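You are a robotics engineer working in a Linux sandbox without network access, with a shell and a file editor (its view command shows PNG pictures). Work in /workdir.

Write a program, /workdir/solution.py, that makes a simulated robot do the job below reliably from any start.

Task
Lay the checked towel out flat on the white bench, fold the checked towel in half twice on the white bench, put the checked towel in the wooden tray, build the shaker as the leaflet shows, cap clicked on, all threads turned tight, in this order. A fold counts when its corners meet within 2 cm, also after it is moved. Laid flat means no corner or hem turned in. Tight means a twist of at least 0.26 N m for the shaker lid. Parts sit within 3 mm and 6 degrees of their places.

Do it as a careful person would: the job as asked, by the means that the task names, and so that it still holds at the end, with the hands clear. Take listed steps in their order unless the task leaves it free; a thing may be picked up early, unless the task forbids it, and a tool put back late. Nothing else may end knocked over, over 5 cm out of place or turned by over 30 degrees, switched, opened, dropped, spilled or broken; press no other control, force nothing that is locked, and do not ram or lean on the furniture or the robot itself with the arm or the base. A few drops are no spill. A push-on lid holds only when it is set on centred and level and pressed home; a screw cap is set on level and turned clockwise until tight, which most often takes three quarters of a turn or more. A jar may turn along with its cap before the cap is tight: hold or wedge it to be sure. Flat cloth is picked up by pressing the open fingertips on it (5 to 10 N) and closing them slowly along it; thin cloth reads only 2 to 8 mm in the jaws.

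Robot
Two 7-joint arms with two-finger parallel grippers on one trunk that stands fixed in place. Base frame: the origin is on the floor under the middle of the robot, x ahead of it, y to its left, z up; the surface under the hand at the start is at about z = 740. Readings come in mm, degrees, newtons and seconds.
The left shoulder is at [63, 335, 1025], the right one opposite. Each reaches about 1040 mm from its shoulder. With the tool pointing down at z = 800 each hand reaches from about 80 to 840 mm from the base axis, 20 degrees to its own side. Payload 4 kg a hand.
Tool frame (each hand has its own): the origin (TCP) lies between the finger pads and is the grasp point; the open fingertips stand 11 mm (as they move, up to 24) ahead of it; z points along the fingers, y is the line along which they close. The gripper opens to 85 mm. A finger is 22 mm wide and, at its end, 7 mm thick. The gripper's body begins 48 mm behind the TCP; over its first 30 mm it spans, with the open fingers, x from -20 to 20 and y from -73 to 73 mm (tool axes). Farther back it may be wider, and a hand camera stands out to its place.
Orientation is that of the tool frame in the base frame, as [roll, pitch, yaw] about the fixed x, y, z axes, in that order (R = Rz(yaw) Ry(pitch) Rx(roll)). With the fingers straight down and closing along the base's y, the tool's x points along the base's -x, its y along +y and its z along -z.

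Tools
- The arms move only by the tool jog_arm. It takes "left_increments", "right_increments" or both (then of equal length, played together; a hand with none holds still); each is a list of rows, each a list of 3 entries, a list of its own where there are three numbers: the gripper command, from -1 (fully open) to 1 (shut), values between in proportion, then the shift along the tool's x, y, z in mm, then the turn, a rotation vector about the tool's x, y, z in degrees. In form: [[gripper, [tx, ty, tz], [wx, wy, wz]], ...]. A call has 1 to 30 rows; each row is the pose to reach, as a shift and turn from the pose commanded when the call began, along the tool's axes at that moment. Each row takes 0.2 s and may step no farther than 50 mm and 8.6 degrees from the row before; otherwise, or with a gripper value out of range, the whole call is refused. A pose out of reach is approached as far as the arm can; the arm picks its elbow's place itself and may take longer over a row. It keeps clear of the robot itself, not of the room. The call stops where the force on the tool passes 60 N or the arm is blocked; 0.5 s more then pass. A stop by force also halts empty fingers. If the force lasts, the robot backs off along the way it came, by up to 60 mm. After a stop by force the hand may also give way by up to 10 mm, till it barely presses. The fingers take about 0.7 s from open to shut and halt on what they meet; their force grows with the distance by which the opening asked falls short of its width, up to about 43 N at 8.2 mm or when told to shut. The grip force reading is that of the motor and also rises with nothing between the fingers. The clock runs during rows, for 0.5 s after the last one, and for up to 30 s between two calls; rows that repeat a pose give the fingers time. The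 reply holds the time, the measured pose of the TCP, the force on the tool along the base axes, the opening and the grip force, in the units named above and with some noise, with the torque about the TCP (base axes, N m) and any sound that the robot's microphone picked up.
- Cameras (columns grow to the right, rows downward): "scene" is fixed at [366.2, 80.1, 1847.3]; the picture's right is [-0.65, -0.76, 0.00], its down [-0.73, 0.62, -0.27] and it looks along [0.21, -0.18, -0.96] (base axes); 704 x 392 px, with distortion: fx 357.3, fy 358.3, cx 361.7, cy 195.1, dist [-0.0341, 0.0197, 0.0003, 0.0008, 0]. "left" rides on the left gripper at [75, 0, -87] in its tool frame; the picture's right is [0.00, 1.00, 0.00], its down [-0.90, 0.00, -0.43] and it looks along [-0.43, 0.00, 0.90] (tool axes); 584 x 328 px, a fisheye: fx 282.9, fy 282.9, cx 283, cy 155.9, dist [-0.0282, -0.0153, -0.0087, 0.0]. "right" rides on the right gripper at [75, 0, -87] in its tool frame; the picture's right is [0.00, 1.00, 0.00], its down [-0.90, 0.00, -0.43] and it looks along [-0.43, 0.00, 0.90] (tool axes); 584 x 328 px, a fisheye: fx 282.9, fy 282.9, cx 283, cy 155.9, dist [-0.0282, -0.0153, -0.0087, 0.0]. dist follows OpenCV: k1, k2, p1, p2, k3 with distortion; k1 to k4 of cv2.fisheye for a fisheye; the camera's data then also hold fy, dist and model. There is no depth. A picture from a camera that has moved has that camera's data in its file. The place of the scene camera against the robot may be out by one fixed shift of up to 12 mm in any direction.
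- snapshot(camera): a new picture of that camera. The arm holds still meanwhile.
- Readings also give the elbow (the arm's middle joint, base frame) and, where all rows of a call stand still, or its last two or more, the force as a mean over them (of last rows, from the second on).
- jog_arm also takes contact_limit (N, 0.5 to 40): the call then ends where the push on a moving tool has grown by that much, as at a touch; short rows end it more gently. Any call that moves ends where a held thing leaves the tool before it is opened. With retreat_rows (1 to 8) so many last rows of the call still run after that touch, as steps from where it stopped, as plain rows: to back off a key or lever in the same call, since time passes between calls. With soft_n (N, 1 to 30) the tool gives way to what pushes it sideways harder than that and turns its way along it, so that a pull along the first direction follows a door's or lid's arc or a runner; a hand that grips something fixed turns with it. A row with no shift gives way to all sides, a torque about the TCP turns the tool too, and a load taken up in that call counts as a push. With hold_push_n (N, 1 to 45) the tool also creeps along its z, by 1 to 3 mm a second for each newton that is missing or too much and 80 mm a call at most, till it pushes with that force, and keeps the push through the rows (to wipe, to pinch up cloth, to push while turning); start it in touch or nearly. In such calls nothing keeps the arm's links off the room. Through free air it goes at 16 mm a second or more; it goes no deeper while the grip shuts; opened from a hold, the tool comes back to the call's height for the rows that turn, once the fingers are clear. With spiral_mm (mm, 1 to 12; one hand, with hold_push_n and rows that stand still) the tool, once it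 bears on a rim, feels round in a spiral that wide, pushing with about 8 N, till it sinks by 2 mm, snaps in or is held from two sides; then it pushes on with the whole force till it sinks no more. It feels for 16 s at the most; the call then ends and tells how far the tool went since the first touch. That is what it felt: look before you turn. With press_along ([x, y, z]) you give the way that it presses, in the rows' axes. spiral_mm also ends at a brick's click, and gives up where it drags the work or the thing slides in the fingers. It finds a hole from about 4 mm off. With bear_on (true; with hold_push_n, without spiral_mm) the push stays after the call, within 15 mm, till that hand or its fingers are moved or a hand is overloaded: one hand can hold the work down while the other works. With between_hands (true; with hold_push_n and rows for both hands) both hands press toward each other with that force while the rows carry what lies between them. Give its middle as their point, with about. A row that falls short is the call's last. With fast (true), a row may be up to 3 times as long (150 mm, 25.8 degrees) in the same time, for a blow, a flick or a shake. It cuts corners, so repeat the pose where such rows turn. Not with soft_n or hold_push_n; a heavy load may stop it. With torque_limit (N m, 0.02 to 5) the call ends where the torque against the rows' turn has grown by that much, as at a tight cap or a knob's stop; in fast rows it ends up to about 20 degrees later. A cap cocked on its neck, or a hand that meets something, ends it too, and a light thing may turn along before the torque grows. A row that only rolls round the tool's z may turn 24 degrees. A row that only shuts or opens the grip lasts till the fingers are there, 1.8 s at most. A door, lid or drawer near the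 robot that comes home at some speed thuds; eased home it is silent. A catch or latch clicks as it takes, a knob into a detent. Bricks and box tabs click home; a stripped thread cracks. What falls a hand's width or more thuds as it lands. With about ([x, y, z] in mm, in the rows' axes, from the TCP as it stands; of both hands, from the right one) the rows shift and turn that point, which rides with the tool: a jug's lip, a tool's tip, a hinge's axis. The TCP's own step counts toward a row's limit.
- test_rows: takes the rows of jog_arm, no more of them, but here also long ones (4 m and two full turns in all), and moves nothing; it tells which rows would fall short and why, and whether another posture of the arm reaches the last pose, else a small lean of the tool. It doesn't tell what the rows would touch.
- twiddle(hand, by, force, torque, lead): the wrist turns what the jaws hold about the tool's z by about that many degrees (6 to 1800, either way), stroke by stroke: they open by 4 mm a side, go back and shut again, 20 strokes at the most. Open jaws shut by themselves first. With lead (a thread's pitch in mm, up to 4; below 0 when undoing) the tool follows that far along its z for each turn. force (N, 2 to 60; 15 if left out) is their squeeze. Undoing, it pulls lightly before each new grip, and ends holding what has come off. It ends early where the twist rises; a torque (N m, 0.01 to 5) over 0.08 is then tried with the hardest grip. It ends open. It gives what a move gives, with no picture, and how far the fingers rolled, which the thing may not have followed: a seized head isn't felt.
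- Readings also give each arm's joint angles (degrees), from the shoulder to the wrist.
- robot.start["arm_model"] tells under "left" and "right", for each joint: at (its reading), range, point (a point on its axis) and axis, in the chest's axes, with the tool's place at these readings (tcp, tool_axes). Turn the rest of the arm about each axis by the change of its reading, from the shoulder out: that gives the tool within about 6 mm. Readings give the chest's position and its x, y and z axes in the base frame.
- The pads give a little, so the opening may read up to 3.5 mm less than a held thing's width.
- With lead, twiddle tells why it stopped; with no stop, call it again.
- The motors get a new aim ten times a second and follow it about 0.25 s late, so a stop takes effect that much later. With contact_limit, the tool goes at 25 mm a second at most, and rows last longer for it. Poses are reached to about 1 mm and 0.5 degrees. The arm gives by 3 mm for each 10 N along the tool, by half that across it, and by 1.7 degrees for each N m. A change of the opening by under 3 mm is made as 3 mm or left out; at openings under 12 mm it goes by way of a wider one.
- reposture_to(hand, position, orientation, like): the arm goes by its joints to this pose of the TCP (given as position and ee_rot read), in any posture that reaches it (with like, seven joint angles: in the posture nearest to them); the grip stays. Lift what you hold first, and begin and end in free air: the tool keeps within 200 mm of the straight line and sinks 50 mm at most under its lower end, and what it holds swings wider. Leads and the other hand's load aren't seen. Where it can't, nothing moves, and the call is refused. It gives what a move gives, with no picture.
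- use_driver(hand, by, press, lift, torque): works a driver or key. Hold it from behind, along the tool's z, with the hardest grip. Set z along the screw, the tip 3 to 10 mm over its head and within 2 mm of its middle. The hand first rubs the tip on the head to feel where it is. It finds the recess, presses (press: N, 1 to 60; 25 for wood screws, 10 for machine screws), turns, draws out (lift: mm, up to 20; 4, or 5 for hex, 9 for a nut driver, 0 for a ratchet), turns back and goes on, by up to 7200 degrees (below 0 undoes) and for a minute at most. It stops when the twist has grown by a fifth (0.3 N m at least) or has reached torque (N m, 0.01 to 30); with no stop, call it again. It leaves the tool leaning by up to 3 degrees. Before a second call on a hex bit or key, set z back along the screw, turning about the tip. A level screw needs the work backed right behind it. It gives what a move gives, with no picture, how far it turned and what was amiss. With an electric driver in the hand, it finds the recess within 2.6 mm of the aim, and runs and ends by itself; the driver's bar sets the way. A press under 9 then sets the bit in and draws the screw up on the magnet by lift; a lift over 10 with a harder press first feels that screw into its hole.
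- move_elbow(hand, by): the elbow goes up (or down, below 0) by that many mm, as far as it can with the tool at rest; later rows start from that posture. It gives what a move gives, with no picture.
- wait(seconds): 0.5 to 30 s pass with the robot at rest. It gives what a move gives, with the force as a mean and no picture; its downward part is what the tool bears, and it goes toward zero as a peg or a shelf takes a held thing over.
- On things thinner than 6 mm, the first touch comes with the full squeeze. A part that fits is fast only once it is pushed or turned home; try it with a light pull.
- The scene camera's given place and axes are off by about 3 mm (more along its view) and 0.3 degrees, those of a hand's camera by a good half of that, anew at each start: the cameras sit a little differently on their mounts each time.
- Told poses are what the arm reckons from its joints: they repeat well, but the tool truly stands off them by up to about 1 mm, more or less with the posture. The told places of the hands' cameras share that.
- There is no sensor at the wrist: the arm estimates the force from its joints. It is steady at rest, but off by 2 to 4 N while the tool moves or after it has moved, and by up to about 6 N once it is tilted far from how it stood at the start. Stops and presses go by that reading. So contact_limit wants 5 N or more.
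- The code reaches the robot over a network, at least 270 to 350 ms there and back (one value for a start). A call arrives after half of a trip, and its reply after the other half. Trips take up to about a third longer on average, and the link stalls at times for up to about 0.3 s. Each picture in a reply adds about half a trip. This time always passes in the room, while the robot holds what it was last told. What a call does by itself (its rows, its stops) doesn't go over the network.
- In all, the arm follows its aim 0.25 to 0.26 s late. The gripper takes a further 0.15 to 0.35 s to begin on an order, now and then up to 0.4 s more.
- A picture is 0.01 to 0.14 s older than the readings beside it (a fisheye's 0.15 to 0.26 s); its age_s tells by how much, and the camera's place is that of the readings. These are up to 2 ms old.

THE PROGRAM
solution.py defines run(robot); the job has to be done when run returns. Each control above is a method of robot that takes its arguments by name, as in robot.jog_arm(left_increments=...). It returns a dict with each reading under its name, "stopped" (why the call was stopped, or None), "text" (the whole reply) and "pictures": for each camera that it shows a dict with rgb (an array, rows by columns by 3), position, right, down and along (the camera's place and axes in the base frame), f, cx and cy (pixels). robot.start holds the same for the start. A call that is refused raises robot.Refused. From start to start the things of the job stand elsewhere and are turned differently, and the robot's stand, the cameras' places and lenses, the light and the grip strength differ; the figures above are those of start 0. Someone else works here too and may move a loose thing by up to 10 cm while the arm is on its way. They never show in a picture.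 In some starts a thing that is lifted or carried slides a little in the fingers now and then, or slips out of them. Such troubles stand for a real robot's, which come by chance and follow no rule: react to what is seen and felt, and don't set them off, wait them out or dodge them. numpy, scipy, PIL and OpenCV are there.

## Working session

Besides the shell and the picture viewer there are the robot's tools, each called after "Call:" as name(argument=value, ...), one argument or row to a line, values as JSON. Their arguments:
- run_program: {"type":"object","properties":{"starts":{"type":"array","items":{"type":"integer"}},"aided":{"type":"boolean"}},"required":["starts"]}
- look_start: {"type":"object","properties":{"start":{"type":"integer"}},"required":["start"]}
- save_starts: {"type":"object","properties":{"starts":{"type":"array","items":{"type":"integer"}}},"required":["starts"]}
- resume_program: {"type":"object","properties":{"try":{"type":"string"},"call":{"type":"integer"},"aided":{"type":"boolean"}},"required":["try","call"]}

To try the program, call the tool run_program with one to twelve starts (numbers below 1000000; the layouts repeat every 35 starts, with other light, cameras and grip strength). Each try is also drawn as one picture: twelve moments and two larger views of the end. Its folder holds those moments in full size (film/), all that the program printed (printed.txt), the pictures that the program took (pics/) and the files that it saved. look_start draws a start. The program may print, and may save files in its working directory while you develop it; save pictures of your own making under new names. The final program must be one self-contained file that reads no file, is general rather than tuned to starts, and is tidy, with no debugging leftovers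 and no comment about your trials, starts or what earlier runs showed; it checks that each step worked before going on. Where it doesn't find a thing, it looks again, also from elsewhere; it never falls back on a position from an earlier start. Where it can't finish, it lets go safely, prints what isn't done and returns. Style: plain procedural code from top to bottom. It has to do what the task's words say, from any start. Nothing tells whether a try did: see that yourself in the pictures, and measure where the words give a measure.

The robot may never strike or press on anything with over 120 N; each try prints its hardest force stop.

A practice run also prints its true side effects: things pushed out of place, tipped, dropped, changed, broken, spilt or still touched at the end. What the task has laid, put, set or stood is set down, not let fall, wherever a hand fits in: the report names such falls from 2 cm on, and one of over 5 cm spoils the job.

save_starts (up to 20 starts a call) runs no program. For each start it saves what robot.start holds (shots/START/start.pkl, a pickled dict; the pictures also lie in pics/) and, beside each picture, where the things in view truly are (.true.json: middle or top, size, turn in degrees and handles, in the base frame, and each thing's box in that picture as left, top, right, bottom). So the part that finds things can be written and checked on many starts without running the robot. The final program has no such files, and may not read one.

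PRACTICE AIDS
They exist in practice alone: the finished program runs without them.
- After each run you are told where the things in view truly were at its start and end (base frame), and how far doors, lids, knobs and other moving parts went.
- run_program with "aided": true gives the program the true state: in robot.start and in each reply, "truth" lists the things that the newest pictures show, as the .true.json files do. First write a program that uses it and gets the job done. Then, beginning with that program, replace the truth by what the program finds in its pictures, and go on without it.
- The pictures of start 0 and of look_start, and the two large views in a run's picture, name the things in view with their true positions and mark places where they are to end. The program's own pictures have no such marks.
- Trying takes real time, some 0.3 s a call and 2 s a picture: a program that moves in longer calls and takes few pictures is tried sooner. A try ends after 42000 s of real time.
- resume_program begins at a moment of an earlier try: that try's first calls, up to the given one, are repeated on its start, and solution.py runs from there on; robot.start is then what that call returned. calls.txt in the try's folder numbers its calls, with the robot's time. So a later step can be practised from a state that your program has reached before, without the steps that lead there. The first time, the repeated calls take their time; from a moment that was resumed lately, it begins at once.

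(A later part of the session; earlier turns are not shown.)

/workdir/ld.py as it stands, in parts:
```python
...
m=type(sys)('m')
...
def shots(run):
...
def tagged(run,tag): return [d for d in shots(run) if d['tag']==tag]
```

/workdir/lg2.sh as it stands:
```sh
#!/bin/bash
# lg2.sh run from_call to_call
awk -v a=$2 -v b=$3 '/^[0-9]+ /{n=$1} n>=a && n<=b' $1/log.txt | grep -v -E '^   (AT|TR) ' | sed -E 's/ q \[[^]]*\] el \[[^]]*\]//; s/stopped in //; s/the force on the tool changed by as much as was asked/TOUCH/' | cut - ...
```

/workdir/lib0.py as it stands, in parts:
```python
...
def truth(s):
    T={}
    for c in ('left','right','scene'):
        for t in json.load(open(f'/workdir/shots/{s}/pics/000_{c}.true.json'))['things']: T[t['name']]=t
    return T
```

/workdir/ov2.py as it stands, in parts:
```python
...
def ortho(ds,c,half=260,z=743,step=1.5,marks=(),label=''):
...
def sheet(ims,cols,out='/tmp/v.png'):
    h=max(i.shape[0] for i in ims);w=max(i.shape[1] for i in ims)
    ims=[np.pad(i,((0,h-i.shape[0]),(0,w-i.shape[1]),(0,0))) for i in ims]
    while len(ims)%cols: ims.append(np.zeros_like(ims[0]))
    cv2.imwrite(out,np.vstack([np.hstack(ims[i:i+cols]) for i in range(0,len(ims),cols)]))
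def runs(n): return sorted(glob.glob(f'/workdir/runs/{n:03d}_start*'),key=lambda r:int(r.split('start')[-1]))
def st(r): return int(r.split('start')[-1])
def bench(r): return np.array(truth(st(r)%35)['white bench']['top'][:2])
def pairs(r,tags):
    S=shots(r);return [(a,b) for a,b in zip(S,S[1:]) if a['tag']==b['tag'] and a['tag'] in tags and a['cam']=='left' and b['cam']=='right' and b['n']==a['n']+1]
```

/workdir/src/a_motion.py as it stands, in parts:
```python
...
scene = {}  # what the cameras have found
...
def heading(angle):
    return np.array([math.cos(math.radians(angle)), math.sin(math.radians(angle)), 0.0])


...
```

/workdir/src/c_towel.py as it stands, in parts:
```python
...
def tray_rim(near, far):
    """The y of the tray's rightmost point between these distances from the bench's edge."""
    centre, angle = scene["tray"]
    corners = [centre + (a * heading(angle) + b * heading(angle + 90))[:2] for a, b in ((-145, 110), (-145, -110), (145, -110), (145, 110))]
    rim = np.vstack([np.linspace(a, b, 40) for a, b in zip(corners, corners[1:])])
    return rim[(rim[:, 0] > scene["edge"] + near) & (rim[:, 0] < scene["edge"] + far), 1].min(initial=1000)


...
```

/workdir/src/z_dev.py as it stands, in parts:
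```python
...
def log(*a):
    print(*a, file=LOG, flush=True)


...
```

```bash
cd /workdir && n=$(grep -m1 -n "snap left.*under" runs/030_start11/log.txt | cut -d: -f2 | cut -d' ' -f1); ./lg2.sh runs/030_start11 $((n-18)) $((n+5)) | grep -v snap; python3 - <<'E'
from ov2 import *
ims=[]
for s in(11,22):
    r=f'runs/030_start{s}';o=bench(r)
    a,b=pairs(r,('l1',))[-1];ims.append(ortho([a,b],o-[130,317],250,label='l1',step=1.5))
    a,b=pairs(r,('flat',))[-1];ims.append(ortho([a,b],o-[130,317],250,label='flat',step=1.5))
    a,b=pairs(r,('f1',))[-1];ims.append(ortho([a,b],o-[200,317],250,label='f1',step=1.5))
    for t in('under',): 
        d=tagged(r,t)[0];ims.append(cv2.imread(d['f'])[:,120:460])
sheet(ims,4)
E
```

```text
   TW flat 43 [[719, -71, 741], [731, -363, 741], [287, -409, 741], [266, -94, 738]] 1.0 761.0
    >> rows [8 8 8 8 8 8 8 8 8 8] [14 14 34 34 36  8 34 28]
    >> STEP the first fold 123.3
44 t 126.8 l [497.0, -100.5, 821.3] [180, 0, -88] F [0.1, -0.6, 1.1] gap 44.0 0.0 pinch/glide 
44 t 126.8 r [510.1, -349.5, 821.4] [180, 0, 93] F [-0.4, -1.3, 2.9] gap 44.0 0.0 pinch/glide 
45 t 128.7 l [497.5, -100.6, 769.5] [180, 0, -87] F [0.7, 0.1, 2.0] gap 44.0 0.0 pinch_row/pinch 
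45 t 128.7 r [509.5, -350.6, 768.6] [180, 0, 92] F [-0.1, -1.7, 3.3] gap 44.0 0.0 pinch_row/pinch 
46 t 133.2 l [498.2, -103.0, 765.5] [-180, 0, -87] F [-1.8, -0.6, 8.9] gap 13.2 1.5 pinch/bear 
46 t 133.2 r [511.9, -350.7, 765.7] [180, 0, 92] F [-1.0, -1.6, 10.0] gap 13.2 0.8 pinch/bear 
47 t 135.9 l [498.4, -102.2, 765.3] [-180, 0, -87] F [-0.5, -0.5, 5.7] gap 2.5 39.3 pinch/clamp 
47 t 135.9 r [510.5, -350.2, 765.6] [-180, 0, 92] F [-1.3, -0.5, 6.5] gap 2.0 39.8 pinch/clamp 
48 t 138.8 l [498.7, -106.6, 1010.5] [180, 0, -90] F [0.3, -0.9, -0.6] gap 2.5 39.8 fold_across/sweep 
48 t 138.8 r [497.1, -355.1, 1012.5] [180, 0, 90] F [-0.9, -2.1, 0.3] gap 2.0 39.6 fold_across/sweep 
49 t 141.4 l [242.1, -108.3, 1014.3] [-180, 0, -90] F [0.1, -1.4, 0.9] gap 2.5 39.9 fold_across/sweep 
49 t 141.4 r [242.1, -354.9, 1013.6] [180, 0, 90] F [0.6, 0.0, 1.3] gap 2.0 39.6 fold_across/sweep 
50 t 143.2 l [262.9, -108.2, 924.6] [180, 0, -90] F [-0.3, -0.8, 0.8] gap 2.5 39.8 fold_across/sweep 
50 t 143.2 r [265.7, -356.4, 923.9] [-174, -1, 90] F [-2.5, -0.6, 3.1] gap 2.0 39.7 fold_across/sweep 
51 t 147.7 l [474.4, -109.3, 773.5] [160, 0, -88] F [-1.3, -1.1, 3.8] gap 2.5 40.1 fold_across/sweep 
51 t 147.7 r [484.3, -356.2, 773.7] [-160, -1, 92] F [-0.2, 0.3, 0.7] gap 2.0 39.5 fold_across/sweep 
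52 t 150.7 l [488.3, -109.2, 851.1] [160, 0, -88] F [0.4, 0.3, 1.7] gap 30.5 0.1 fold_across/let_go 
52 t 150.7 r [498.6, -355.7, 851.9] [-160, -1, 92] F [-1.6, -1.7, 2.5] gap 30.0 0.2 fold_across/let_go 
53 t 153.2 l [446.7, -82.6, 1000.1] [180, -25, -90] F [0.7, -2.8, 0.8] gap 85.2 0.2 look_down/glide 
53 t 153.2 r [447.1, -411.5, 999.7] [180, -25, 90] F [0.0, -1.2, -0.3] gap 85.2 0.0 look_down/glide 
   TW f1 54 [[258, -88, 736], [314, -383, 741], [275, -407, 741], [261, -96, 739]] 0.5 777.0
   TW f1 55 [[258, -88, 736], [314, -383, 741], [275, -407, 741], [261, -96, 739]] 0.5 777.0
    >> rows [7 8 8 8 8 8 0 0]
    >> STEP the second fold 153.2
56 t 158.1 l [286.0, -69.2, 860.1] [152, 0, 0] F [1.5, -1.8, 2.4] gap 85.2 0.1 take_left_side/swing 
57 t 159.5 l [266.8, -96.2, 819.9] [152, 0, 0] F [1.3, -0.9, 1.2] gap 70.0 0.1 take_left_side/grip_overhang 
58 t 161.4 l [266.6, -96.6, 778.3] [152, 0, 0] F [0.3, -1.6, 2.8] gap 70.0 0.1 take_left_side/grip_overhang 
59 t 164.3 l [265.7, -97.6, 732.0] [152, 0, 0] F [-1.9, -0.1, 3.2] gap 70.5 0.6 take_left_side/grip_overhang 
60 t 166.6 l [268.1, -131.9, 777.5] [152, 0, 0] F [-0.4, -0.2, -0.7] gap 70.0 0.1 take_left_side/grip_overhang 
   TW under 61 [[245, -108, 723], [315, -385, 741], [276, -411, 741], [245, -110, 724]] 0.47 778.0
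62 t 169.9 l [266.2, -103.9, 768.7] [152, 0, 0] F [-0.3, -3.3, 3.4] gap 2.5 39.9 take_left_side/grip_overhang 
    >> overhang 2.5
   TW c shut 63 [[237, -115, 737], [315, -385, 741], [276, -412, 741], [235, -121, 746]] 0.47 778.0
64 t 178.6 r [481.9, -239.7, 930.4] [180, 0, 0] F [-0.4, -0.9, 2.3] gap 85.2 0.0 take_left_side/swing 
65 t 181.1 r [480.8, -111.4, 849.3] [-180, 0, 0] F [-2.3, -1.5, 0.4] gap 50.0 0.0 fold_along/take_left_side 
   TW  66 [[237, -115, 737], [315, -385, 741], [276, -412, 741], [235, -121, 746]] 0.47 778.0
    >> rod end moved [-72.   2.]
```

View /tmp/v.png

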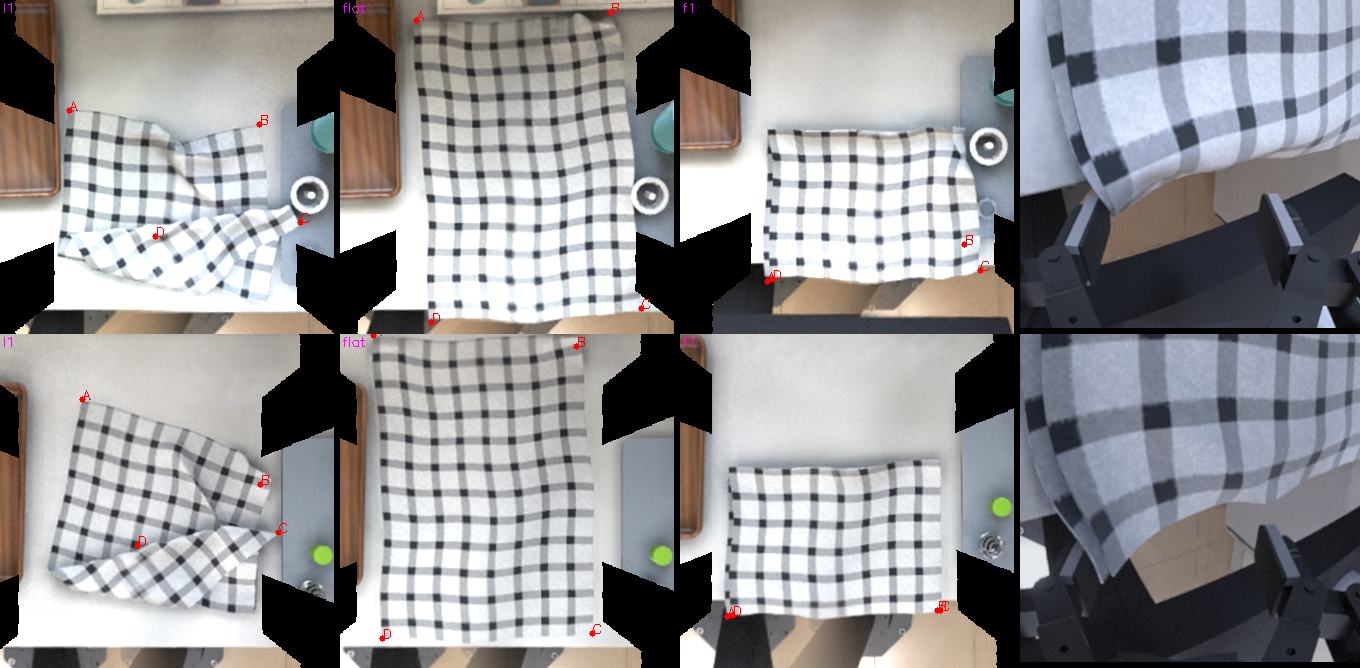

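```bash
cd /workdir && python3 sm2.py runs/029_start* | grep -E '==|c shut|f2 open|f2 A|!!' | cut -c1-200; python3 - <<'E'
from ov2 import *
for s in range(35):
    T=truth(s);o=np.array(T['white bench']['top'][:2]);t=T['linen tray']
    m.scene.update(edge=o[0]-350,tray=(np.array(t['top'][:2]),t['yaw']+90))
    sh=T.get('pink t-shirt')
    print(s,o,'tray',(t['top'][:2]-o).round(),round(t['yaw']+90),'rim',[round(min(m.tray_rim(a,b)-o[1],0)) for a,b in((-50,240),(160,230),(-50,465))],end=' | ' if s%2==0 else '\n')
print(T['linen tray'])
E
```

```text
== 29_start0 flat 1.0 307 315 454 431; f1 AD 3,8 BC -3,8 [ corner 2.7 ]
   c shut AD 6,2,1 z 767 AB -15,287 BC 0,7  inx 21  RL -17 9 [ scoop 2.1 ]  span 184 181 16 -4  base 2 -1 4 0 229 -18
   f2 open A-C 6,26,9 D-C -6,25,2 B-C 0,7 max 28
   f2 A-C 6,27,7 D-C -6,25,1 B-C 0,7 max 28
== 29_start1 flat 0.96 302 315 446 430; f1 AD -1,10 BC -4,9 [ corner 2.8 ]
   c shut AD 10,-14,-26 z 740 AB -26,274 BC 0,6  inx 17  RL -26 16 [ scoop 0.0 ] [ scoop 2.1 ]  span 206 201 13 -5  base 10 -1 2 1 229 -4
   f2 open A-C -8,39,18 D-C -16,18,1 B-C -2,2 max 43
   f2 A-C -8,35,18 D-C -15,18,0 B-C -1,2 max 40
== 9_start11 flat 1.0 309 314 437 455; f1 AD 0,13 BC -2,10 [ corner 2.5 ]
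   c shut AD 4,2,-3 z 726 AB -34,284 BC -2,11  inx 32  RL -41 12 [ scoop 0.0 ] [ scoop 0.0 ] [ scoop 0.0 ]  span 200 198 3 33  base 7 39 9 -60
    !! m can: row 14 (row 14: the arm would meet the other arm; short by 14.0 mm and 0.0 degrees)
   f2 open A-C -9,86,105 D-C -19,69,103 B-C 5,13 max 136
    !!  arm can: row 5 (row 5: the arm would meet the other arm; short by 7.0 mm and 4.0 degrees)
    !! e arm was blocked (upper arm on the other arm); the commanded pose is now the measured one
    !! arm can: row 2 (row 2: the arm would meet the other arm; short by 11.0 mm and 0.0 degrees)
   f2 A-C -13,82,97 D-C -14,74,91 B-C 5,13 max 127
== 9_start12 flat 0.95 298 312 421 409; f1 AD -1,5 BC -1,5 [ corner 2.3 ]
   c shut AD 4,0,-2 z 770 AB -15,289 BC 3,1  inx 15  RL -13 9 [ scoop 0.0 ] [ scoop 7.2 ]  span 189 2 2 -1  base 4 36 -3 -37
   f2 open A-C -1,22,87 D-C 4,16,83 B-C 1,5 max 89
   f2 A-C -1,22,87 D-C 4,16,83 B-C 1,5 max 89
== 9_start14 flat 1.0 309 315 453 449; f1 AD 0,9 BC -2,10 [ corner 2.8 ]
   c shut AD 3,2,1 z 768 AB -6,283 BC 0,8  inx 10  RL -13 13 [ scoop 2.4 ]  span 191 185 9 -2  base 21 16 5 -3 228 -26
   f2 open A-C -9,17,2 D-C -10,20,1 B-C -2,3 max 22
    !!  can: row 2 (row 2: the arm would meet the robot's body; short by 35.0 mm and 0.0 degrees)
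   f2 A-C -10,16,2 D-C -10,19,1 B-C -2,3 max 21
== 9_start16 flat 0.99 290 315 452 444; f1 AD 1,6 BC -1,10 [ corner 14.1 ]
   c shut AD 2,3,-22 z 753 AB -12,285 BC -2,10  inx 16  RL -9 12 [ scoop 30.7 ]  span 188 183 15 -2  base 18 109
   f2 open A-C 33,2,300 D-C 30,-20,304 B-C -4,6 max 306
   f2 A-C -78,158,4 D-C -47,161,0 B-C 91,46 max 202
    !! raise RuntimeError("lost")
    !! RuntimeError: lost
== 9_start17 flat 1.0 300 317 452 435; f1 AD 1,9 BC -4,12 [ corner 2.7 ]
   c shut AD 3,2,1 z 774 AB -23,288 BC 0,7  inx 7  RL 4 7 [ scoop 2.1 ]  span 201 198 23 -7  base 1 11 2 -1 230 -25
    !! rm can: row 13 (row 13: the arm would meet the other arm; short by 3.0 mm and 0.0 degrees)
   f2 open A-C 10,9,7 D-C 2,7,1 B-C 1,5 max 15
    !! arm can: row 8 (row 8: the arm would meet the other arm; short by 20.0 mm and 0.0 degrees)
    !! m can: row 1 (row 1: the arm would meet the robot's body; short by 0.0 mm and 0.0 degrees)
    !! arm can: row 1 (row 1: the arm would meet the other arm; short by 18.0 mm and 7.0 degrees)
    !! arm can: row 3 (row 3: the arm would meet the other arm; short by 19.0 mm and 0.0 degrees)
    !! arm can: row 1 (row 1: the arm would meet the other arm; short by 29.0 mm and 0.0 degrees)
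    !! arm can: row 1 (row 1: the arm would meet the other arm; short by 32.0 mm and 7.0 degrees)
   f2 A-C 10,9,7 D-C 2,7,1 B-C 1,5 max 15
== 9_start20 flat 0.99 311 314 449 427; f1 AD -1,10 BC -3,8 [ corner 3.2 ]
   c shut AD 3,2,2 z 775 AB -9,291 BC 0,6  inx 7  RL -7 10 [ scoop 2.0 ]  span 195 192 20 -8  base 10 7 2 1 230 -17
    !! rm can: row 13 (row 13: the arm would meet the other arm; short by 3.0 mm and 0.0 degrees)
   f2 open A-C 2,9,2 D-C 1,12,2 B-C 0,5 max 12
    !! arm can: row 1 (row 1: the arm would meet the other arm; short by 19.0 mm and 7.0 degrees)
    !! arm can: row 3 (row 3: the arm would meet the other arm; short by 24.0 mm and 0.0 degrees)
   f2 A-C 0,11,1 D-C -1,14,0 B-C 1,6 max 14
== 9_start22 flat 0.91 314 315 385 385; f1 AD -28,17 BC -79,15 [ corner 2.4 ]
   c shut AD -8,14,-47 z 719 AB 8,305 BC -70,8  inx -7  RL -19 12 [ scoop 2.4 ]  span 178 175 19 -7  base 60 -11 -77 20 143 2
   f2 open A-C -37,12,3 D-C 27,1,1 B-C -85,34 max 116
    !! ): the arm was blocked (hand on the other arm); the commanded pose is now the measured one
    !! e from after the stop) (hand on the other arm); the commanded pose is now the measured one
    !! e from after the stop) (hand on the other arm); the commanded pose is now the measured one
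   f2 A-C -39,13,3 D-C 27,1,1 B-C -85,37 max 117
    !!  arm can: row 4 (row 4: the arm would meet the other arm; short by 9.0 mm and 2.0 degrees)
    !! m can: row 1 (row 1: the arm would meet the robot's body; short by 0.0 mm and 0.0 degrees)
    !! ): the arm was blocked (hand on the other arm); the commanded pose is now the measured one
    !! e from after the stop) (hand on the other arm); the commanded pose is now the measured one
    !! e from after the stop) (hand on the other arm); the commanded pose is now the measured one [ corner 0.0 ]
    !! ): the arm was blocked (hand on the other arm); the commanded pose is now the measured one
    !! e from after the stop) (hand on the other arm); the commanded pose is now the measured one
== 9_start24 flat 1.0 307 315 451 441; f1 AD 6,5 BC -2,7 [ corner 2.8 ]
   c shut AD 7,-12,-26 z 753 AB 3,269 BC 0,7  inx 5  RL -18 13
    !!  10 (right hand): the held thing left the tool; the commanded pose is now the measured one
    !! w 2 (right hand): the held thing left the tool; the commanded pose is now the measured one [ scoop 1.7 ]  span 188 181 26 -4  base -20 12 6 -2 228 -35
   f2 open A-C -1,21,18 D-C -1,7,0 B-C -1,6 max 27
   f2 A-C -5,15,9 D-C 0,7,0 B-C -1,6 max 18
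== 9_start27 flat 1.0 298 316 456 447; f1 AD 0,5 BC -2,9 [ corner 12.8 ]
   c shut AD 9,0,-5 z 774 AB -36,285 BC 3,5  inx 8  RL -15 8 [ scoop 2.9 ]  span 188 182 39 -5  base -3 0 2 3 228 -21
   f2 open A-C 2,6,5 D-C -2,2,0 B-C 4,4 max 8
   f2 A-C 1,6,2 D-C -2,2,0 B-C 4,4 max 7
== 29_start9 flat 0.98 310 312 429 449; f1 AD -1,6 BC -1,6 [ corner 3.1 ]
   c shut AD 9,-17,-29 z 749 AB -6,265 BC 0,9  inx 17  RL -33 19 [ scoop 0.0 ] [ scoop 0.0 ] [ scoop 0.0 ]  span 199 197 4 30  base 10 64 13 -60
   f2 open A-C -31,26,139 D-C -31,8,127 B-C 2,10 max 144
   f2 A-C -32,15,132 D-C -29,8,116 B-C 0,11 max 136
0 [680. 210.] tray [-104.    5.] 15 rim [-139, -131, -139] | 1 [730. 210.] tray [-123.   13.] -8 rim [-100, -97, -116]
2 [730. 110.] tray [-32.  28.] -9 rim [-71, -68, -103] | 3 [730. 210.] tray [-148.  -44.] 3 rim [-161, -156, -161]
4 [680. 210.] tray [-96.  34.] 11 rim [-102, -96, -102] | 5 [730. 160.] tray [-182.  -19.] 1 rim [-132, -129, -132]
6 [680. 210.] tray [-110.   39.] -3 rim [-71, -70, -78] | 7 [680. 210.] tray [-28.   2.] -26 rim [-79, -72, -160]
8 [730. 210.] tray [-128.   35.] -10 rim [-79, -78, -99] | 9 [630. 110.] tray [-147.   33.] -4 rim [-80, -79, -87]
10 [630. 210.] tray [-70.   0.] 20 rim [-153, -153, -153] | 11 [630. 110.] tray [-35. -48.] 2 rim [-163, -163, -163]
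12 [680. 210.] tray [-79. -14.] -4 rim [-122, -121, -134] | 13 [630. 210.] tray [-107.    6.] -3 rim [-104, -103, -111]
14 [630. 210.] tray [-140.   12.] 6 rim [-113, -103, -113] | 15 [730. 160.] tray [-90.  25.] 13 rim [-115, -110, -115]
16 [680. 160.] tray [-121.  -41.] 2 rim [-156, -153, -156] | 17 [580. 110.] tray [-111.   21.] 12 rim [-117, -107, -117]
18 [730. 260.] tray [-146.   26.] 15 rim [-118, -99, -118] | 19 [680. 160.] tray [-87.   0.] -8 rim [-107, -106, -129]
20 [580. 160.] tray [-115.   -7.] -3 rim [-117, -117, -124] | 21 [680. 160.] tray [-104.  -47.] -3 rim [-157, -156, -164]
22 [680. 160.] tray [-105.    4.] -1 rim [-106, -106, -109] | 23 [680. 110.] tray [-58.  23.] 5 rim [-99, -99, -99]
24 [630. 160.] tray [-82. -32.] -9 rim [-139, -137, -163] | 25 [730. 160.] tray [-39. -43.] 0 rim [-153, -153, -153]
26 [730. 160.] tray [-101.  -15.] 18 rim [-164, -158, -164] | 27 [730. 260.] tray [-89.  28.] 8 rim [-101, -97, -101]
28 [680. 160.] tray [-46.   2.] 5 rim [-120, -120, -120] | 29 [730. 260.] tray [-100.   -3.] -21 rim [-115, -112, -158]
30 [580. 210.] tray [-162.    5.] -11 rim [-116, -115, -131] | 31 [680. 160.] tray [-104.   38.] 5 rim [-84, -80, -84]
32 [730. 260.] tray [-151.   15.] 0 rim [-95, -95, -95] | 33 [730. 110.] tray [-144.   18.] -11 rim [-101, -98, -118]
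34 [730. 260.] tray [-67.  35.] 0 rim [-75, -75, -75] | {'name': 'linen tray', 'top': [663.0, 295.0, 746.0], 'size': [208.0, 278.0], 'yaw': -90.0}
```

```bash
cd /workdir && python3 - <<'E'
from ov2 import *
ims=[]
for s,P in((16,[(667.4,-74.5),(598,-345.5)]),(12,[(684.6,10),(607.3,-261)])):
    r=f'runs/030_start{s}';o=bench(r)
    a,b=pairs(r,('l1',))[-1];ims.append(ortho([a,b],o-[100,350],200,label='l1',step=1.2,marks=[(p,(255,0,255)) for p in P]))
    S=shots(r);k=[i for i,d in enumerate(S) if d['tag']=='trouble'][0];print(S[k]['T'],b['T'])
    ims.append(cv2.imread(S[k]['f'])[:,100:480]);ims.append(cv2.imread(S[k+1]['f'])[:,100:480])
sheet(ims,3)
E
```

```text
[[ 731  -78  741]
 [ 580 -289  741]
 [ 522 -354  779]
 [ 487 -154  741]] [[ 693  -65  741]
 [ 562 -297  741]
 [ 484 -352  773]
 [ 469 -155  741]]
[[ 700  -21  741]
 [ 554 -255  742]
 [ 488 -303  751]
 [ 475  -93  741]] [[ 697  -17  741]
 [ 553 -247  741]
 [ 488 -309  751]
 [ 473  -92  741]]
```

View /tmp/v.png

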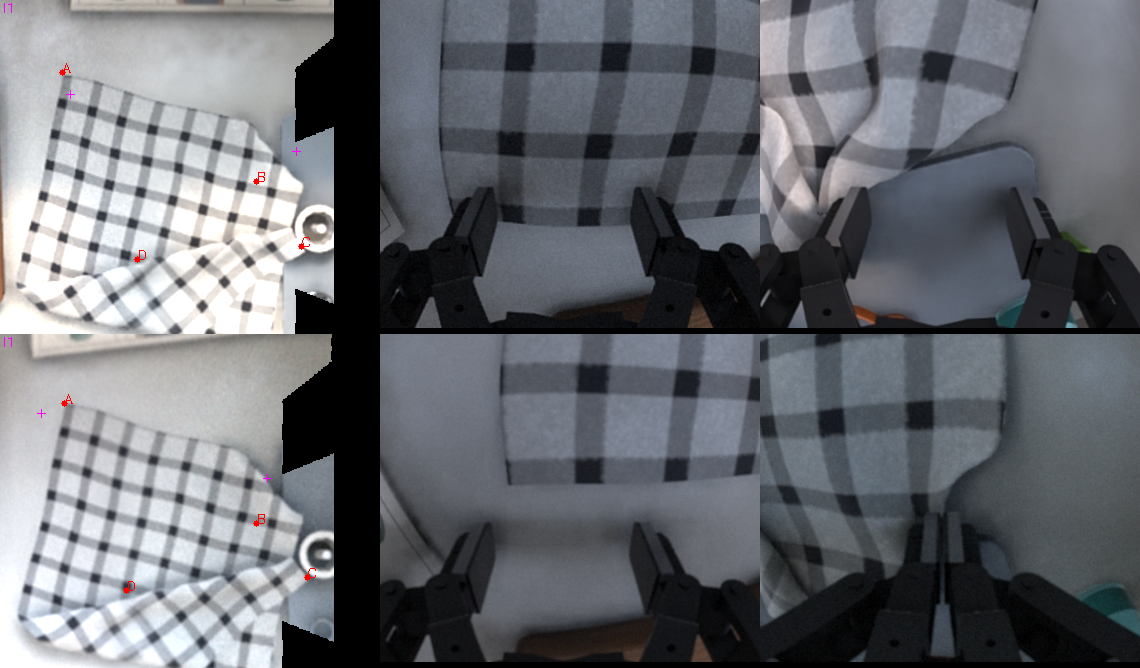

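```bash
cd /workdir && cat > shl.sh <<'E'
#!/bin/bash
# shaker notes of a run
sed -n '/STEP shaker/,$p' $1/log.txt | grep -E '^    (>>|!!)' | grep -v -E '>> seen|fingers rolled|strokes' | sed -E 's/^ +//; s/np.float64//g; s/array//g; s/(\.[0-9])[0-9]+/\1/g; s/ +/ /g; s/^>> //' | cut -c1-${2:-90} | tr '\n' ';'; echo
E
chmod +x shl.sh; for s in 0 1 9 11 16 17; do echo "== $s"; ./shl.sh runs/030_start$s | sed -E 's/close [a-z]+ [^;]*;//g; s/touch [^;]*;//g'; done
```

```text
== 0
STEP shaker 233.9;got ball 37.6;!! heard: thud;got strainer 9.2;seat strainer 870.5 [-0.4 0.5];bias [2.1 0.1] 1.8;got ring 60.1;seat ring 864.6 [-0.8 -0.0];got lid 61.5;got lid 60.1;seat lid 882.6 [-0.6 0.3];got cap 26.5;got cap 26.5;seat cap 897.7 [0.0 0.0];!! heard: snap;STEP end 559.2;
== 1
STEP shaker 155.2;got ball 37.4;!! heard: thud;got strainer 9.1;seat strainer 871.1 [0.9 0.0 ];bias [2.8 0.7] 2.1;got ring 59.8;seat ring 865.2 [0.0 0.1];got lid 61.6;got lid 59.5;seat lid 883.2 [-0.2 0.1];got cap 26.9;got cap 26.9;seat cap 898.9 [-0.2 0.3];!! heard: snap;STEP end 462.8;
== 9
STEP shaker 266.6;got ball 37.4;!! heard: thud;got strainer 9.4;seat strainer 870.0 [-1.0 0.3];bias [0.2 0.2] 1.8;got ring 60.1;seat ring 882.5 [-1.8 0.1];!! the right tool went since the first touch: [2.5, 0.1, 0.0];seat ring 882.8 [ 1.3 -0.2];!! the right tool went since the first touch: [-2.5, 0.7, -0.3];seat ring 882.6 [-0.7 0.0];got ring 60.1;seat ring 864.8 [0.3 0.7];got lid 60.1;got lid 60.1;seat lid 882.5 [-0.8 -0.2];got cap 26.9;got cap 26.9;seat cap 897.9 [0.2 1.2];!! heard: snap;STEP end 636.9;
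== 11
STEP shaker 287.6;got ball 37.5;!! heard: thud;got strainer 9.2;seat strainer 870.9 [ 0.3 -0.2];bias [1.1 0.2] 1.8;got ring 60.0;seat ring 891.2 [0.7 0.3];!! the right tool went since the first touch: [-2.1, -1.0, -27.8];seat ring 863.5 [-0.4 -0.6];got lid 62.0;SLIPPED lid;got lid 61.5;got lid 0.0;got lid 59.2;got lid 59.2;seat lid 892.0 [0.6 1.5];!! the right tool went since the first touch: [-1.7, -3.1, -9.7];seat lid 882.4 [-1.1 -1.6];got cap 26.8;got cap 26.8;seat cap 897.8 [-0.2 -0.2 ];!! heard: snap;STEP end 670.4;
== 16
STEP shaker 163.6;got ball 37.6;!! heard: thud;got strainer 9.1;seat strainer 871.4 [0.3 1.2];bias [1. 1.8] 1.8;got ring 60.0;seat ring 892.5 [0.0 1.3];!! the right tool went since the first touch: [0.5, -2.0, -27.7];seat ring 864.8 [ 0.5 -0.3];got lid 60.0;SLIPPED lid;got lid 60.0;got lid 60.0;seat lid 883.3 [0.3 0.6];got cap 26.9;got cap 26.9;seat cap 898.4 [ 0.4 -0.2];!! heard: snap;STEP end 497.7;
== 17
STEP shaker 234.8;got ball 37.5;!! heard: thud;got strainer 9.3;seat strainer 874.5 [1.4 0.2];bias [3.6 1.8] 1.8;got ring 60.0;seat ring 891.5 [ 1.2 -0.1];!! the right tool went since the first touch: [-0.6, 0.6, -5.2];seat ring 883.4 [0.9 0.0];!! the right tool went since the first touch: [-1.7, 1.0, 0.3];seat ring 883.9 [-0.9 1.7];got ring 60.0;seat ring 892.1 [-0.6 -0.8];!! the right tool went since the first touch: [4.7, 1.1, -0.5];seat ring 891.0 [ 5.9 -0.0];!! the right tool went since the first touch: [-3.2, -0.7, -11.2];seat ring 878.5 [ 3.2 -0.0];got ring 60.0;seat ring 892.4 [1.2 1.4];!! the right tool went since the first touch: [1.7, -0.7, -27.5];seat ring 864.7 [3.4 0.8];got lid 60.0;got lid 60.0;seat lid 882.9 [ 0.3 -1.2 ];got cap 26.7;got cap 26.7;seat cap 897.8 [ 0.3 -0.3];!! heard: snap;STEP end 644.3;
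```

```bash
cd /workdir && for s in 3 12 22 29 30 8; do echo "== $s"; ./shl.sh runs/030_start$s | cut -c1-1900; done
```

```text
== 3
STEP shaker 308.2;close bottle (([ 686.4, -421.9, 817. ]), 0, 0);close bottle (([ 584.0, -120.1, 817. ]), 0, 0);close ball [ 468.4 -318.3] 2.4;touch ball 0 True 748.2;got ball 37.6;!! heard: thud;close strainer [ 559.3 -319.1] 1.6;touch strainer 40 True 750.6;got strainer 9.1;seat strainer 871.1 [ 0.4 -0.6];bias [ 2.4 -0.6] 1.4;close ring [ 542.4 -403.2] 3.0;touch ring 0 True 748.1;got ring 60.0;seat ring 889.3 [0.9 0.4];!! the right tool went since the first touch: [-0.2, -0.5, -5.4];seat ring 883.2 [ 1.2 -0.6];!! the right tool went since the first touch: [3.3, 3.7, -0.1];seat ring 883.2 [5.5 3.3];SLIPPED ring;close ring [ 602.2 -190.6] 2.5;close ring [ 600.1 -189.9] 2.3;touch ring -90 True 797.2;close ring [ 600.1 -189.5] 2.3;touch ring -90 True 797.2;close ring [ 599.8 -190.1] 2.3;touch ring -90 True 797.5;close ring [ 600.2 -189.9] 2.3;touch ring -90 True 796.9;close ring [ 599.9 -190. ] 2.3;touch ring -90 True 797.1;!! EXC Traceback (most recent call last):;
== 12
STEP shaker 115.3;close bottle (([ 694.9, -367.5, 817. ]), 0, 0);close bottle (([581.4, -98.4, 817. ]), 0, 0);close ball [ 430.9 -369.3] 2.0;touch ball 30 True 753.1;close ball [ 430.7 -368.3] 2.1;touch ball 30 True 753.3;close ball [ 430.7 -368.1] 2.0;touch ball 30 True 753.2;close ball [ 431.5 -368. ] 2.0;touch ball 20 True 753.4;close ball [ 430.2 -368.2] 2.2;touch ball 30 True 753.2;!! EXC Traceback (most recent call last):;
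== 22
STEP shaker 299.0;close bottle (([ 598.3, -448.0 , 817. ]), 0, 0);close bottle (([ 582.4, -119.3, 817. ]), 0, 0);close ball [ 418.5 -368. ] 2.7;touch ball 0 True 748.4;got ball 37.6;!! heard: thud;close strainer [ 707. -407.4] 2.4;touch strainer 0 True 742.5;got strainer 9.2;seat strainer 870.5 [ 0.6 -0.1];bias [ 1.3 -0.1] 1.8;close ring [ 493.8 -452.3] 2.8;touch ring -10 True 748.3;got ring 59.2;seat ring 888.5 [0.8 0.3];!! the right tool went since the first touch: [0.5, 5.7, -1.7];seat ring 863.9 [2.2 6.1];close lid [ 386.7 -451.2] 2.0;touch lid 0 True 748.3;got lid 60.0;close lid [ 689.8 -214. ] 1.9;touch lid 0 True 740.4;got lid 60.0;seat lid 892.5 [-0.7 -0.0];!! the right tool went since the first touch: [-9.6, 5.6, -4.4];seat lid 888.4 [-9.3 5.9];!! the right tool went since the first touch: [0.0, 1.6, -3.5];seat lid 885.0 [-8.6 7.3];SLIPPED lid;close lid [ 538.5 -364.8] 0.0;!! EXC Traceback (most recent call last):;
== 29
STEP shaker 248.9;close bottle (([ 790.1, -308.1, 790.6]), (73.8), (-6.7));REFUSED swing right [ 795. -309. 934.];!! right hand out of reach, approached as far as the arm can: row 2 (row 2: joint 4 at its;raise 79.0 -5.1 -6.7 55.9;close bottle (([ 505.0, -107.6, 771. ]), 90, (0.3));raise 58 32 0.3 55.9;close bottle (([646.2 , -74.6, 817. ]), 0, 0);!! right hand out of reach, approached as far as the arm can: row 2 (row 2: the arm would ;!! right hand out of reach, approached as far as the arm can: row 7 (row 7: the arm would ;close bottle (([630.8, -74.1 , 817. ]), 0, 0);!! right hand out of reach, approached as far as the arm can: row 5 (row 5: the arm would ;!! right hand out of reach, approached as far as the arm can: row 2 (row 2: the arm would ;!! right hand out of reach, approached as far as the arm can: row 6 (row 6: the arm would ;close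 bottle (([630.9, -73.5, 817. ]), 0, 0);!! right hand out of reach, approached as far as the arm can: row 1 (row 1: the arm would ;close bottle (([631.1, -74.0, 817. ]), 0, 0);!! right hand out of reach, approached as far as the arm can: row 5 (row 5: the arm would ;!! right hand out of reach, approached as far as the arm can: row 2 (row 2: the arm would ;!! right hand out of reach, approached as far as the arm can: row 4 (row 4: the arm would ;close bottle (([630.6, -73.2, 817. ]), 0, 0);!! right hand out of reach, approached as far as the arm can: row 1 (row 1: the arm would ;close bottle (([630.7, -73.4 , 817. ]), 0, 0);!! right hand out of reach, approached as far as the arm can: row 4 (row 4: the arm would ;!! right hand out of reach, approached as far as the arm can: row 2 (row 2: the arm would ;!! right hand out of reach, approached as far as the arm can: row 2 (row 2: the arm would ;close bottle (([631.1, -73.5, 817. ]), 0, 0);!! right hand out of reach, approached as far as the arm can: row 4 (row 4: the arm would ;!! r
== 30
STEP shaker 331.6;close bottle (([ 498.7 , -418.2, 817. ]), 0, 0);close bottle (([483.4 , -99.3, 817. ]), 0, 0);close ball [ 228.9 -193.1] 0.9;close ball [ 229.4 -192.3] 0.7;close ball [ 227.6 -168.2] 0.8;close ball [ 228.5 -170.3] 0.8;close ball [ 229.3 -194.2] 0.8;close ball [ 230.3 -193.4] 0.9;!! EXC Traceback (most recent call last):;
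== 8
STEP shaker 256.9;close bottle (([ 775.8, -422.3, 771. ]), 90, (10.9));raise 94 -4 10.9 56.0;close bottle (([ 507.9, -118.8, 771. ]), 90, (0.0));raise 58 32 0.0 56.3;!! right hand out of reach, approached as far as the arm can: row 1 (row 1: the arm would ;!! right hand out of reach, approached as far as the arm can: row 6 (row 6: joint 6 at its;!! right hand out of reach, approached as far as the arm can: row 2 (row 2: joint 6 at its;!! right hand out of reach, approached as far as the arm can: row 1 (row 1: joint 6 at its;!! right hand out of reach, approached as far as the arm can: row 2 (row 2: joint 6 at its;REFUSED swing right [ 587. -106. 990.];close bottle (([577.1, -94.5, 771. ]), 90, (0.0));REFUSED swing right [622. -94. 903.];!! right hand out of reach, approached as far as the arm can: row 1 (row 1: the arm would ;!! right hand out of reach, approached as far as the arm can: row 1 (row 1: the arm would ;!! right hand out of reach, approached as far as the arm can: row 1 (row 1: the arm would ;raise 62 28 0.0 0.0;!! right hand out of reach, approached as far as the arm can: row 1 (row 1: the arm would ;close bottle (([577.4, -94.5, 771. ]), 90, (0.0));REFUSED swing right [622. -94. 903.];!! right hand out of reach, approached as far as the arm can: row 1 (row 1: the arm would ;!! right hand out of reach, approached as far as the arm can: row 1 (row 1: the arm would ;!! right hand out of reach, approached as far as the arm can: row 1 (row 1: the arm would ;raise 62 28 0.0 0.0;!! right hand out of reach, approached as far as the arm can: row 4 (row 4: the arm would ;!! EXC Traceback (most recent call last):;!! right hand out of reach, approached as far as the arm can: row 5 (row 5: joint 6 at its;
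```

```bash
cd /workdir && python3 - <<'E'
from ov2 import *
for r in runs(30):
    S=shots(r);print('==',st(r))
    for d in S:
        if d['tag'].startswith('seat') or d['tag'] in('screwed','pressed'):
            n=d['tag'][5:] if d['tag'].startswith('seat') else dict(screwed='lid',pressed='cap')[d['tag']]
            A=d['at']
            if n in A and 'bottle' in A:
                c,t,y,f=A[n];c=c[:2].copy()
                if n=='ring': c-=13.7*m.heading(y+90)[:2]
                print('  ',d['n'],d['tag'],(c-A['bottle'][0][:2]).round(1),'tilt',t,f,'bottle tilt',A['bottle'][1],'str',(A['strainer'][0][:2]-A['bottle'][0][:2]) if 'strainer' in A else '')
E
```

```text
== 0
   142 seat strainer [0. 0.] tilt 0.0 [868.0, 907.0] bottle tilt 0.0 str [0. 0.]
   157 seat ring [-0.7 -0.5] tilt 0.0 [864.0, 872.0] bottle tilt 0.0 str [-1. -1.]
   179 seat lid [0. 0.] tilt 0.0 [882.0, 920.0] bottle tilt 0.0 str [-1. -1.]
   181 screwed [-1.  0.] tilt 0.0 [874.0, 912.0] bottle tilt 0.0 str [-1. -1.]
   203 seat cap [0. 0.] tilt 0.0 [897.0, 917.0] bottle tilt 0.0 str [-1. -1.]
   205 pressed [0. 0.] tilt 0.0 [896.0, 916.0] bottle tilt 0.0 str [0. 0.]
== 1
   106 seat strainer [-1. -1.] tilt 0.0 [868.0, 907.0] bottle tilt 0.0 str [-1. -1.]
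   121 seat ring [ 0.3 -1. ] tilt 0.0 [864.0, 872.0] bottle tilt 0.0 str [ 0. -1.]
   143 seat lid [0. 0.] tilt 0.0 [882.0, 920.0] bottle tilt 0.0 str [ 1. -1.]
   145 screwed [0. 0.] tilt 0.0 [874.0, 912.0] bottle tilt 0.0 str [ 1. -1.]
   167 seat cap [ 0. -1.] tilt 0.0 [897.0, 917.0] bottle tilt 0.0 str [ 1. -1.]
   169 pressed [0. 0.] tilt 0.0 [896.0, 916.0] bottle tilt 0.0 str [1. 0.]
== 3
   158 seat strainer [2. 1.] tilt 0.0 [868.0, 907.0] bottle tilt 0.0 str [2. 1.]
   173 seat ring [3.3 1. ] tilt 8.0 [882.0, 902.0] bottle tilt 0.0 str [1. 1.]
   176 seat ring [2.3 0. ] tilt 28.0 [857.0, 905.0] bottle tilt 0.0 str [2. 0.]
   179 seat ring [3.3 1.8] tilt 35.0 [851.0, 908.0] bottle tilt 2.0 str [2. 2.]
== 8
== 9
   165 seat strainer [0. 1.] tilt 0.0 [868.0, 907.0] bottle tilt 0.0 str [0. 1.]
   180 seat ring [0.3 0. ] tilt 14.0 [870.0, 898.0] bottle tilt 0.0 str [1. 1.]
   183 seat ring [0.3 0.2] tilt 14.0 [869.0, 898.0] bottle tilt 0.0 str [1. 0.]
   186 seat ring [0.3 0.5] tilt 14.0 [870.0, 898.0] bottle tilt 0.0 str [1. 1.]
   200 seat ring [-0.7 -0.5] tilt 0.0 [864.0, 872.0] bottle tilt 0.0 str [1. 0.]
   222 seat lid [0. 0.] tilt 0.0 [882.0, 920.0] bottle tilt 0.0 str [ 1. -1.]
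   224 screwed [0. 0.] tilt 0.0 [874.0, 912.0] bottle tilt 0.0 str [ 1. -1.]
   246 seat cap [0. 0.] tilt 0.0 [897.0, 917.0] bottle tilt 0.0 str [1. 0.]
   248 pressed [1. 0.] tilt 0.0 [896.0, 916.0] bottle tilt 0.0 str [ 1. -1.]
== 11
   155 seat strainer [-1.  1.] tilt 0.0 [868.0, 907.0] bottle tilt 0.0 str [-1.  1.]
   170 seat ring [1.3 2.2] tilt 1.0 [891.0, 900.0] bottle tilt 0.0 str [-1.  1.]
   173 seat ring [0.3 0. ] tilt 0.0 [864.0, 872.0] bottle tilt 0.0 str [0. 1.]
   226 seat lid [2. 2.] tilt 0.0 [892.0, 930.0] bottle tilt 0.0 str [0. 0.]
   229 seat lid [0. 0.] tilt 0.0 [882.0, 920.0] bottle tilt 0.0 str [1. 0.]
   231 screwed [ 0. -1.] tilt 0.0 [874.0, 912.0] bottle tilt 0.0 str [ 0. -1.]
   253 seat cap [0. 0.] tilt 0.0 [897.0, 917.0] bottle tilt 0.0 str [ 0. -1.]
   255 pressed [0. 0.] tilt 0.0 [896.0, 916.0] bottle tilt 0.0 str [ 1. -1.]
== 12
== 16
   105 seat strainer [-2.  0.] tilt 0.0 [868.0, 908.0] bottle tilt 1.0 str [-2.  0.]
   120 seat ring [0.3 2. ] tilt 1.0 [891.0, 900.0] bottle tilt 0.0 str [1. 0.]
   123 seat ring [0.3 0. ] tilt 0.0 [864.0, 872.0] bottle tilt 0.0 str [0. 0.]
   163 seat lid [0. 1.] tilt 0.0 [882.0, 920.0] bottle tilt 0.0 str [0. 1.]
   165 screwed [0. 0.] tilt 0.0 [874.0, 912.0] bottle tilt 0.0 str [0. 0.]
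   187 seat cap [0. 1.] tilt 0.0 [897.0, 917.0] bottle tilt 0.0 str [1. 0.]
   189 pressed [0. 0.] tilt 0.0 [896.0, 916.0] bottle tilt 0.0 str [0. 0.]
== 17
   139 seat strainer [-2.  1.] tilt 0.0 [872.0, 911.0] bottle tilt 0.0 str [-2.  1.]
   153 seat ring [2.3 0. ] tilt 5.0 [886.0, 902.0] bottle tilt 0.0 str [0. 0.]
   156 seat ring [1.3 0. ] tilt 24.0 [861.0, 904.0] bottle tilt 0.0 str [1. 1.]
   159 seat ring [1.3 1.2] tilt 26.0 [859.0, 906.0] bottle tilt 1.0 str [1. 1.]
   173 seat ring [ 1.3 -1.8] tilt 1.0 [891.0, 901.0] bottle tilt 1.0 str [-1.  2.]
   176 seat ring [5.3 0. ] tilt 6.0 [884.0, 904.0] bottle tilt 2.0 str [1. 1.]
   179 seat ring [1.3 0.2] tilt 14.0 [864.0, 896.0] bottle tilt 2.0 str [3. 0.]
   193 seat ring [-1.7  1. ] tilt 0.0 [892.0, 901.0] bottle tilt 1.0 str [2. 0.]
   196 seat ring [1.3 1. ] tilt 1.0 [863.0, 873.0] bottle tilt 1.0 str [1. 1.]
   218 seat lid [1. 0.] tilt 1.0 [882.0, 921.0] bottle tilt 1.0 str [ 1. -1.]
   220 screwed [ 2. -1.] tilt 1.0 [874.0, 913.0] bottle tilt 1.0 str [1. 0.]
   242 seat cap [0. 0.] tilt 0.0 [898.0, 918.0] bottle tilt 1.0 str [0. 0.]
   244 pressed [1. 0.] tilt 1.0 [896.0, 917.0] bottle tilt 1.0 str [0. 0.]
== 22
   161 seat strainer [-1.  0.] tilt 0.0 [868.0, 907.0] bottle tilt 0.0 str [-1.  0.]
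   175 seat ring [1.3 0. ] tilt 4.0 [885.0, 899.0] bottle tilt 0.0 str [1. 0.]
   178 seat ring [0.3 2. ] tilt 1.0 [863.0, 873.0] bottle tilt 1.0 str [2. 1.]
   200 seat lid [-2. -5.] tilt 0.0 [892.0, 930.0] bottle tilt 1.0 str [2. 1.]
   203 seat lid [-9.  2.] tilt 13.0 [880.0, 935.0] bottle tilt 2.0 str [0. 3.]
   206 seat lid [-11.   2.] tilt 24.0 [871.0, 938.0] bottle tilt 2.0 str [1. 3.]
   213 screwed [ -1. -10.] tilt 28.0 [871.0, 938.0] bottle tilt 4.0 str [1. 5.]
== 29
== 30
```

```bash
cd /workdir && python3 - <<'E'
from ov2 import *
ims=[]
for s,n in((0,157),(11,170),(3,173),(17,153),(16,120),(9,180),(22,200),(0,142),(17,139)):
    d=[d for d in shots(f'runs/030_start{s}') if d['n']==n][0]
    im=cv2.resize(cv2.imread(d['f'])[110:328,140:430],None,fx=1.5,fy=1.5,interpolation=cv2.INTER_CUBIC);cv2.putText(im,f"{s} {d['tag']}",(3,15),0,0.5,(255,0,255),1);ims.append(im)
sheet(ims,3)
E
```

```text
(no output)
```

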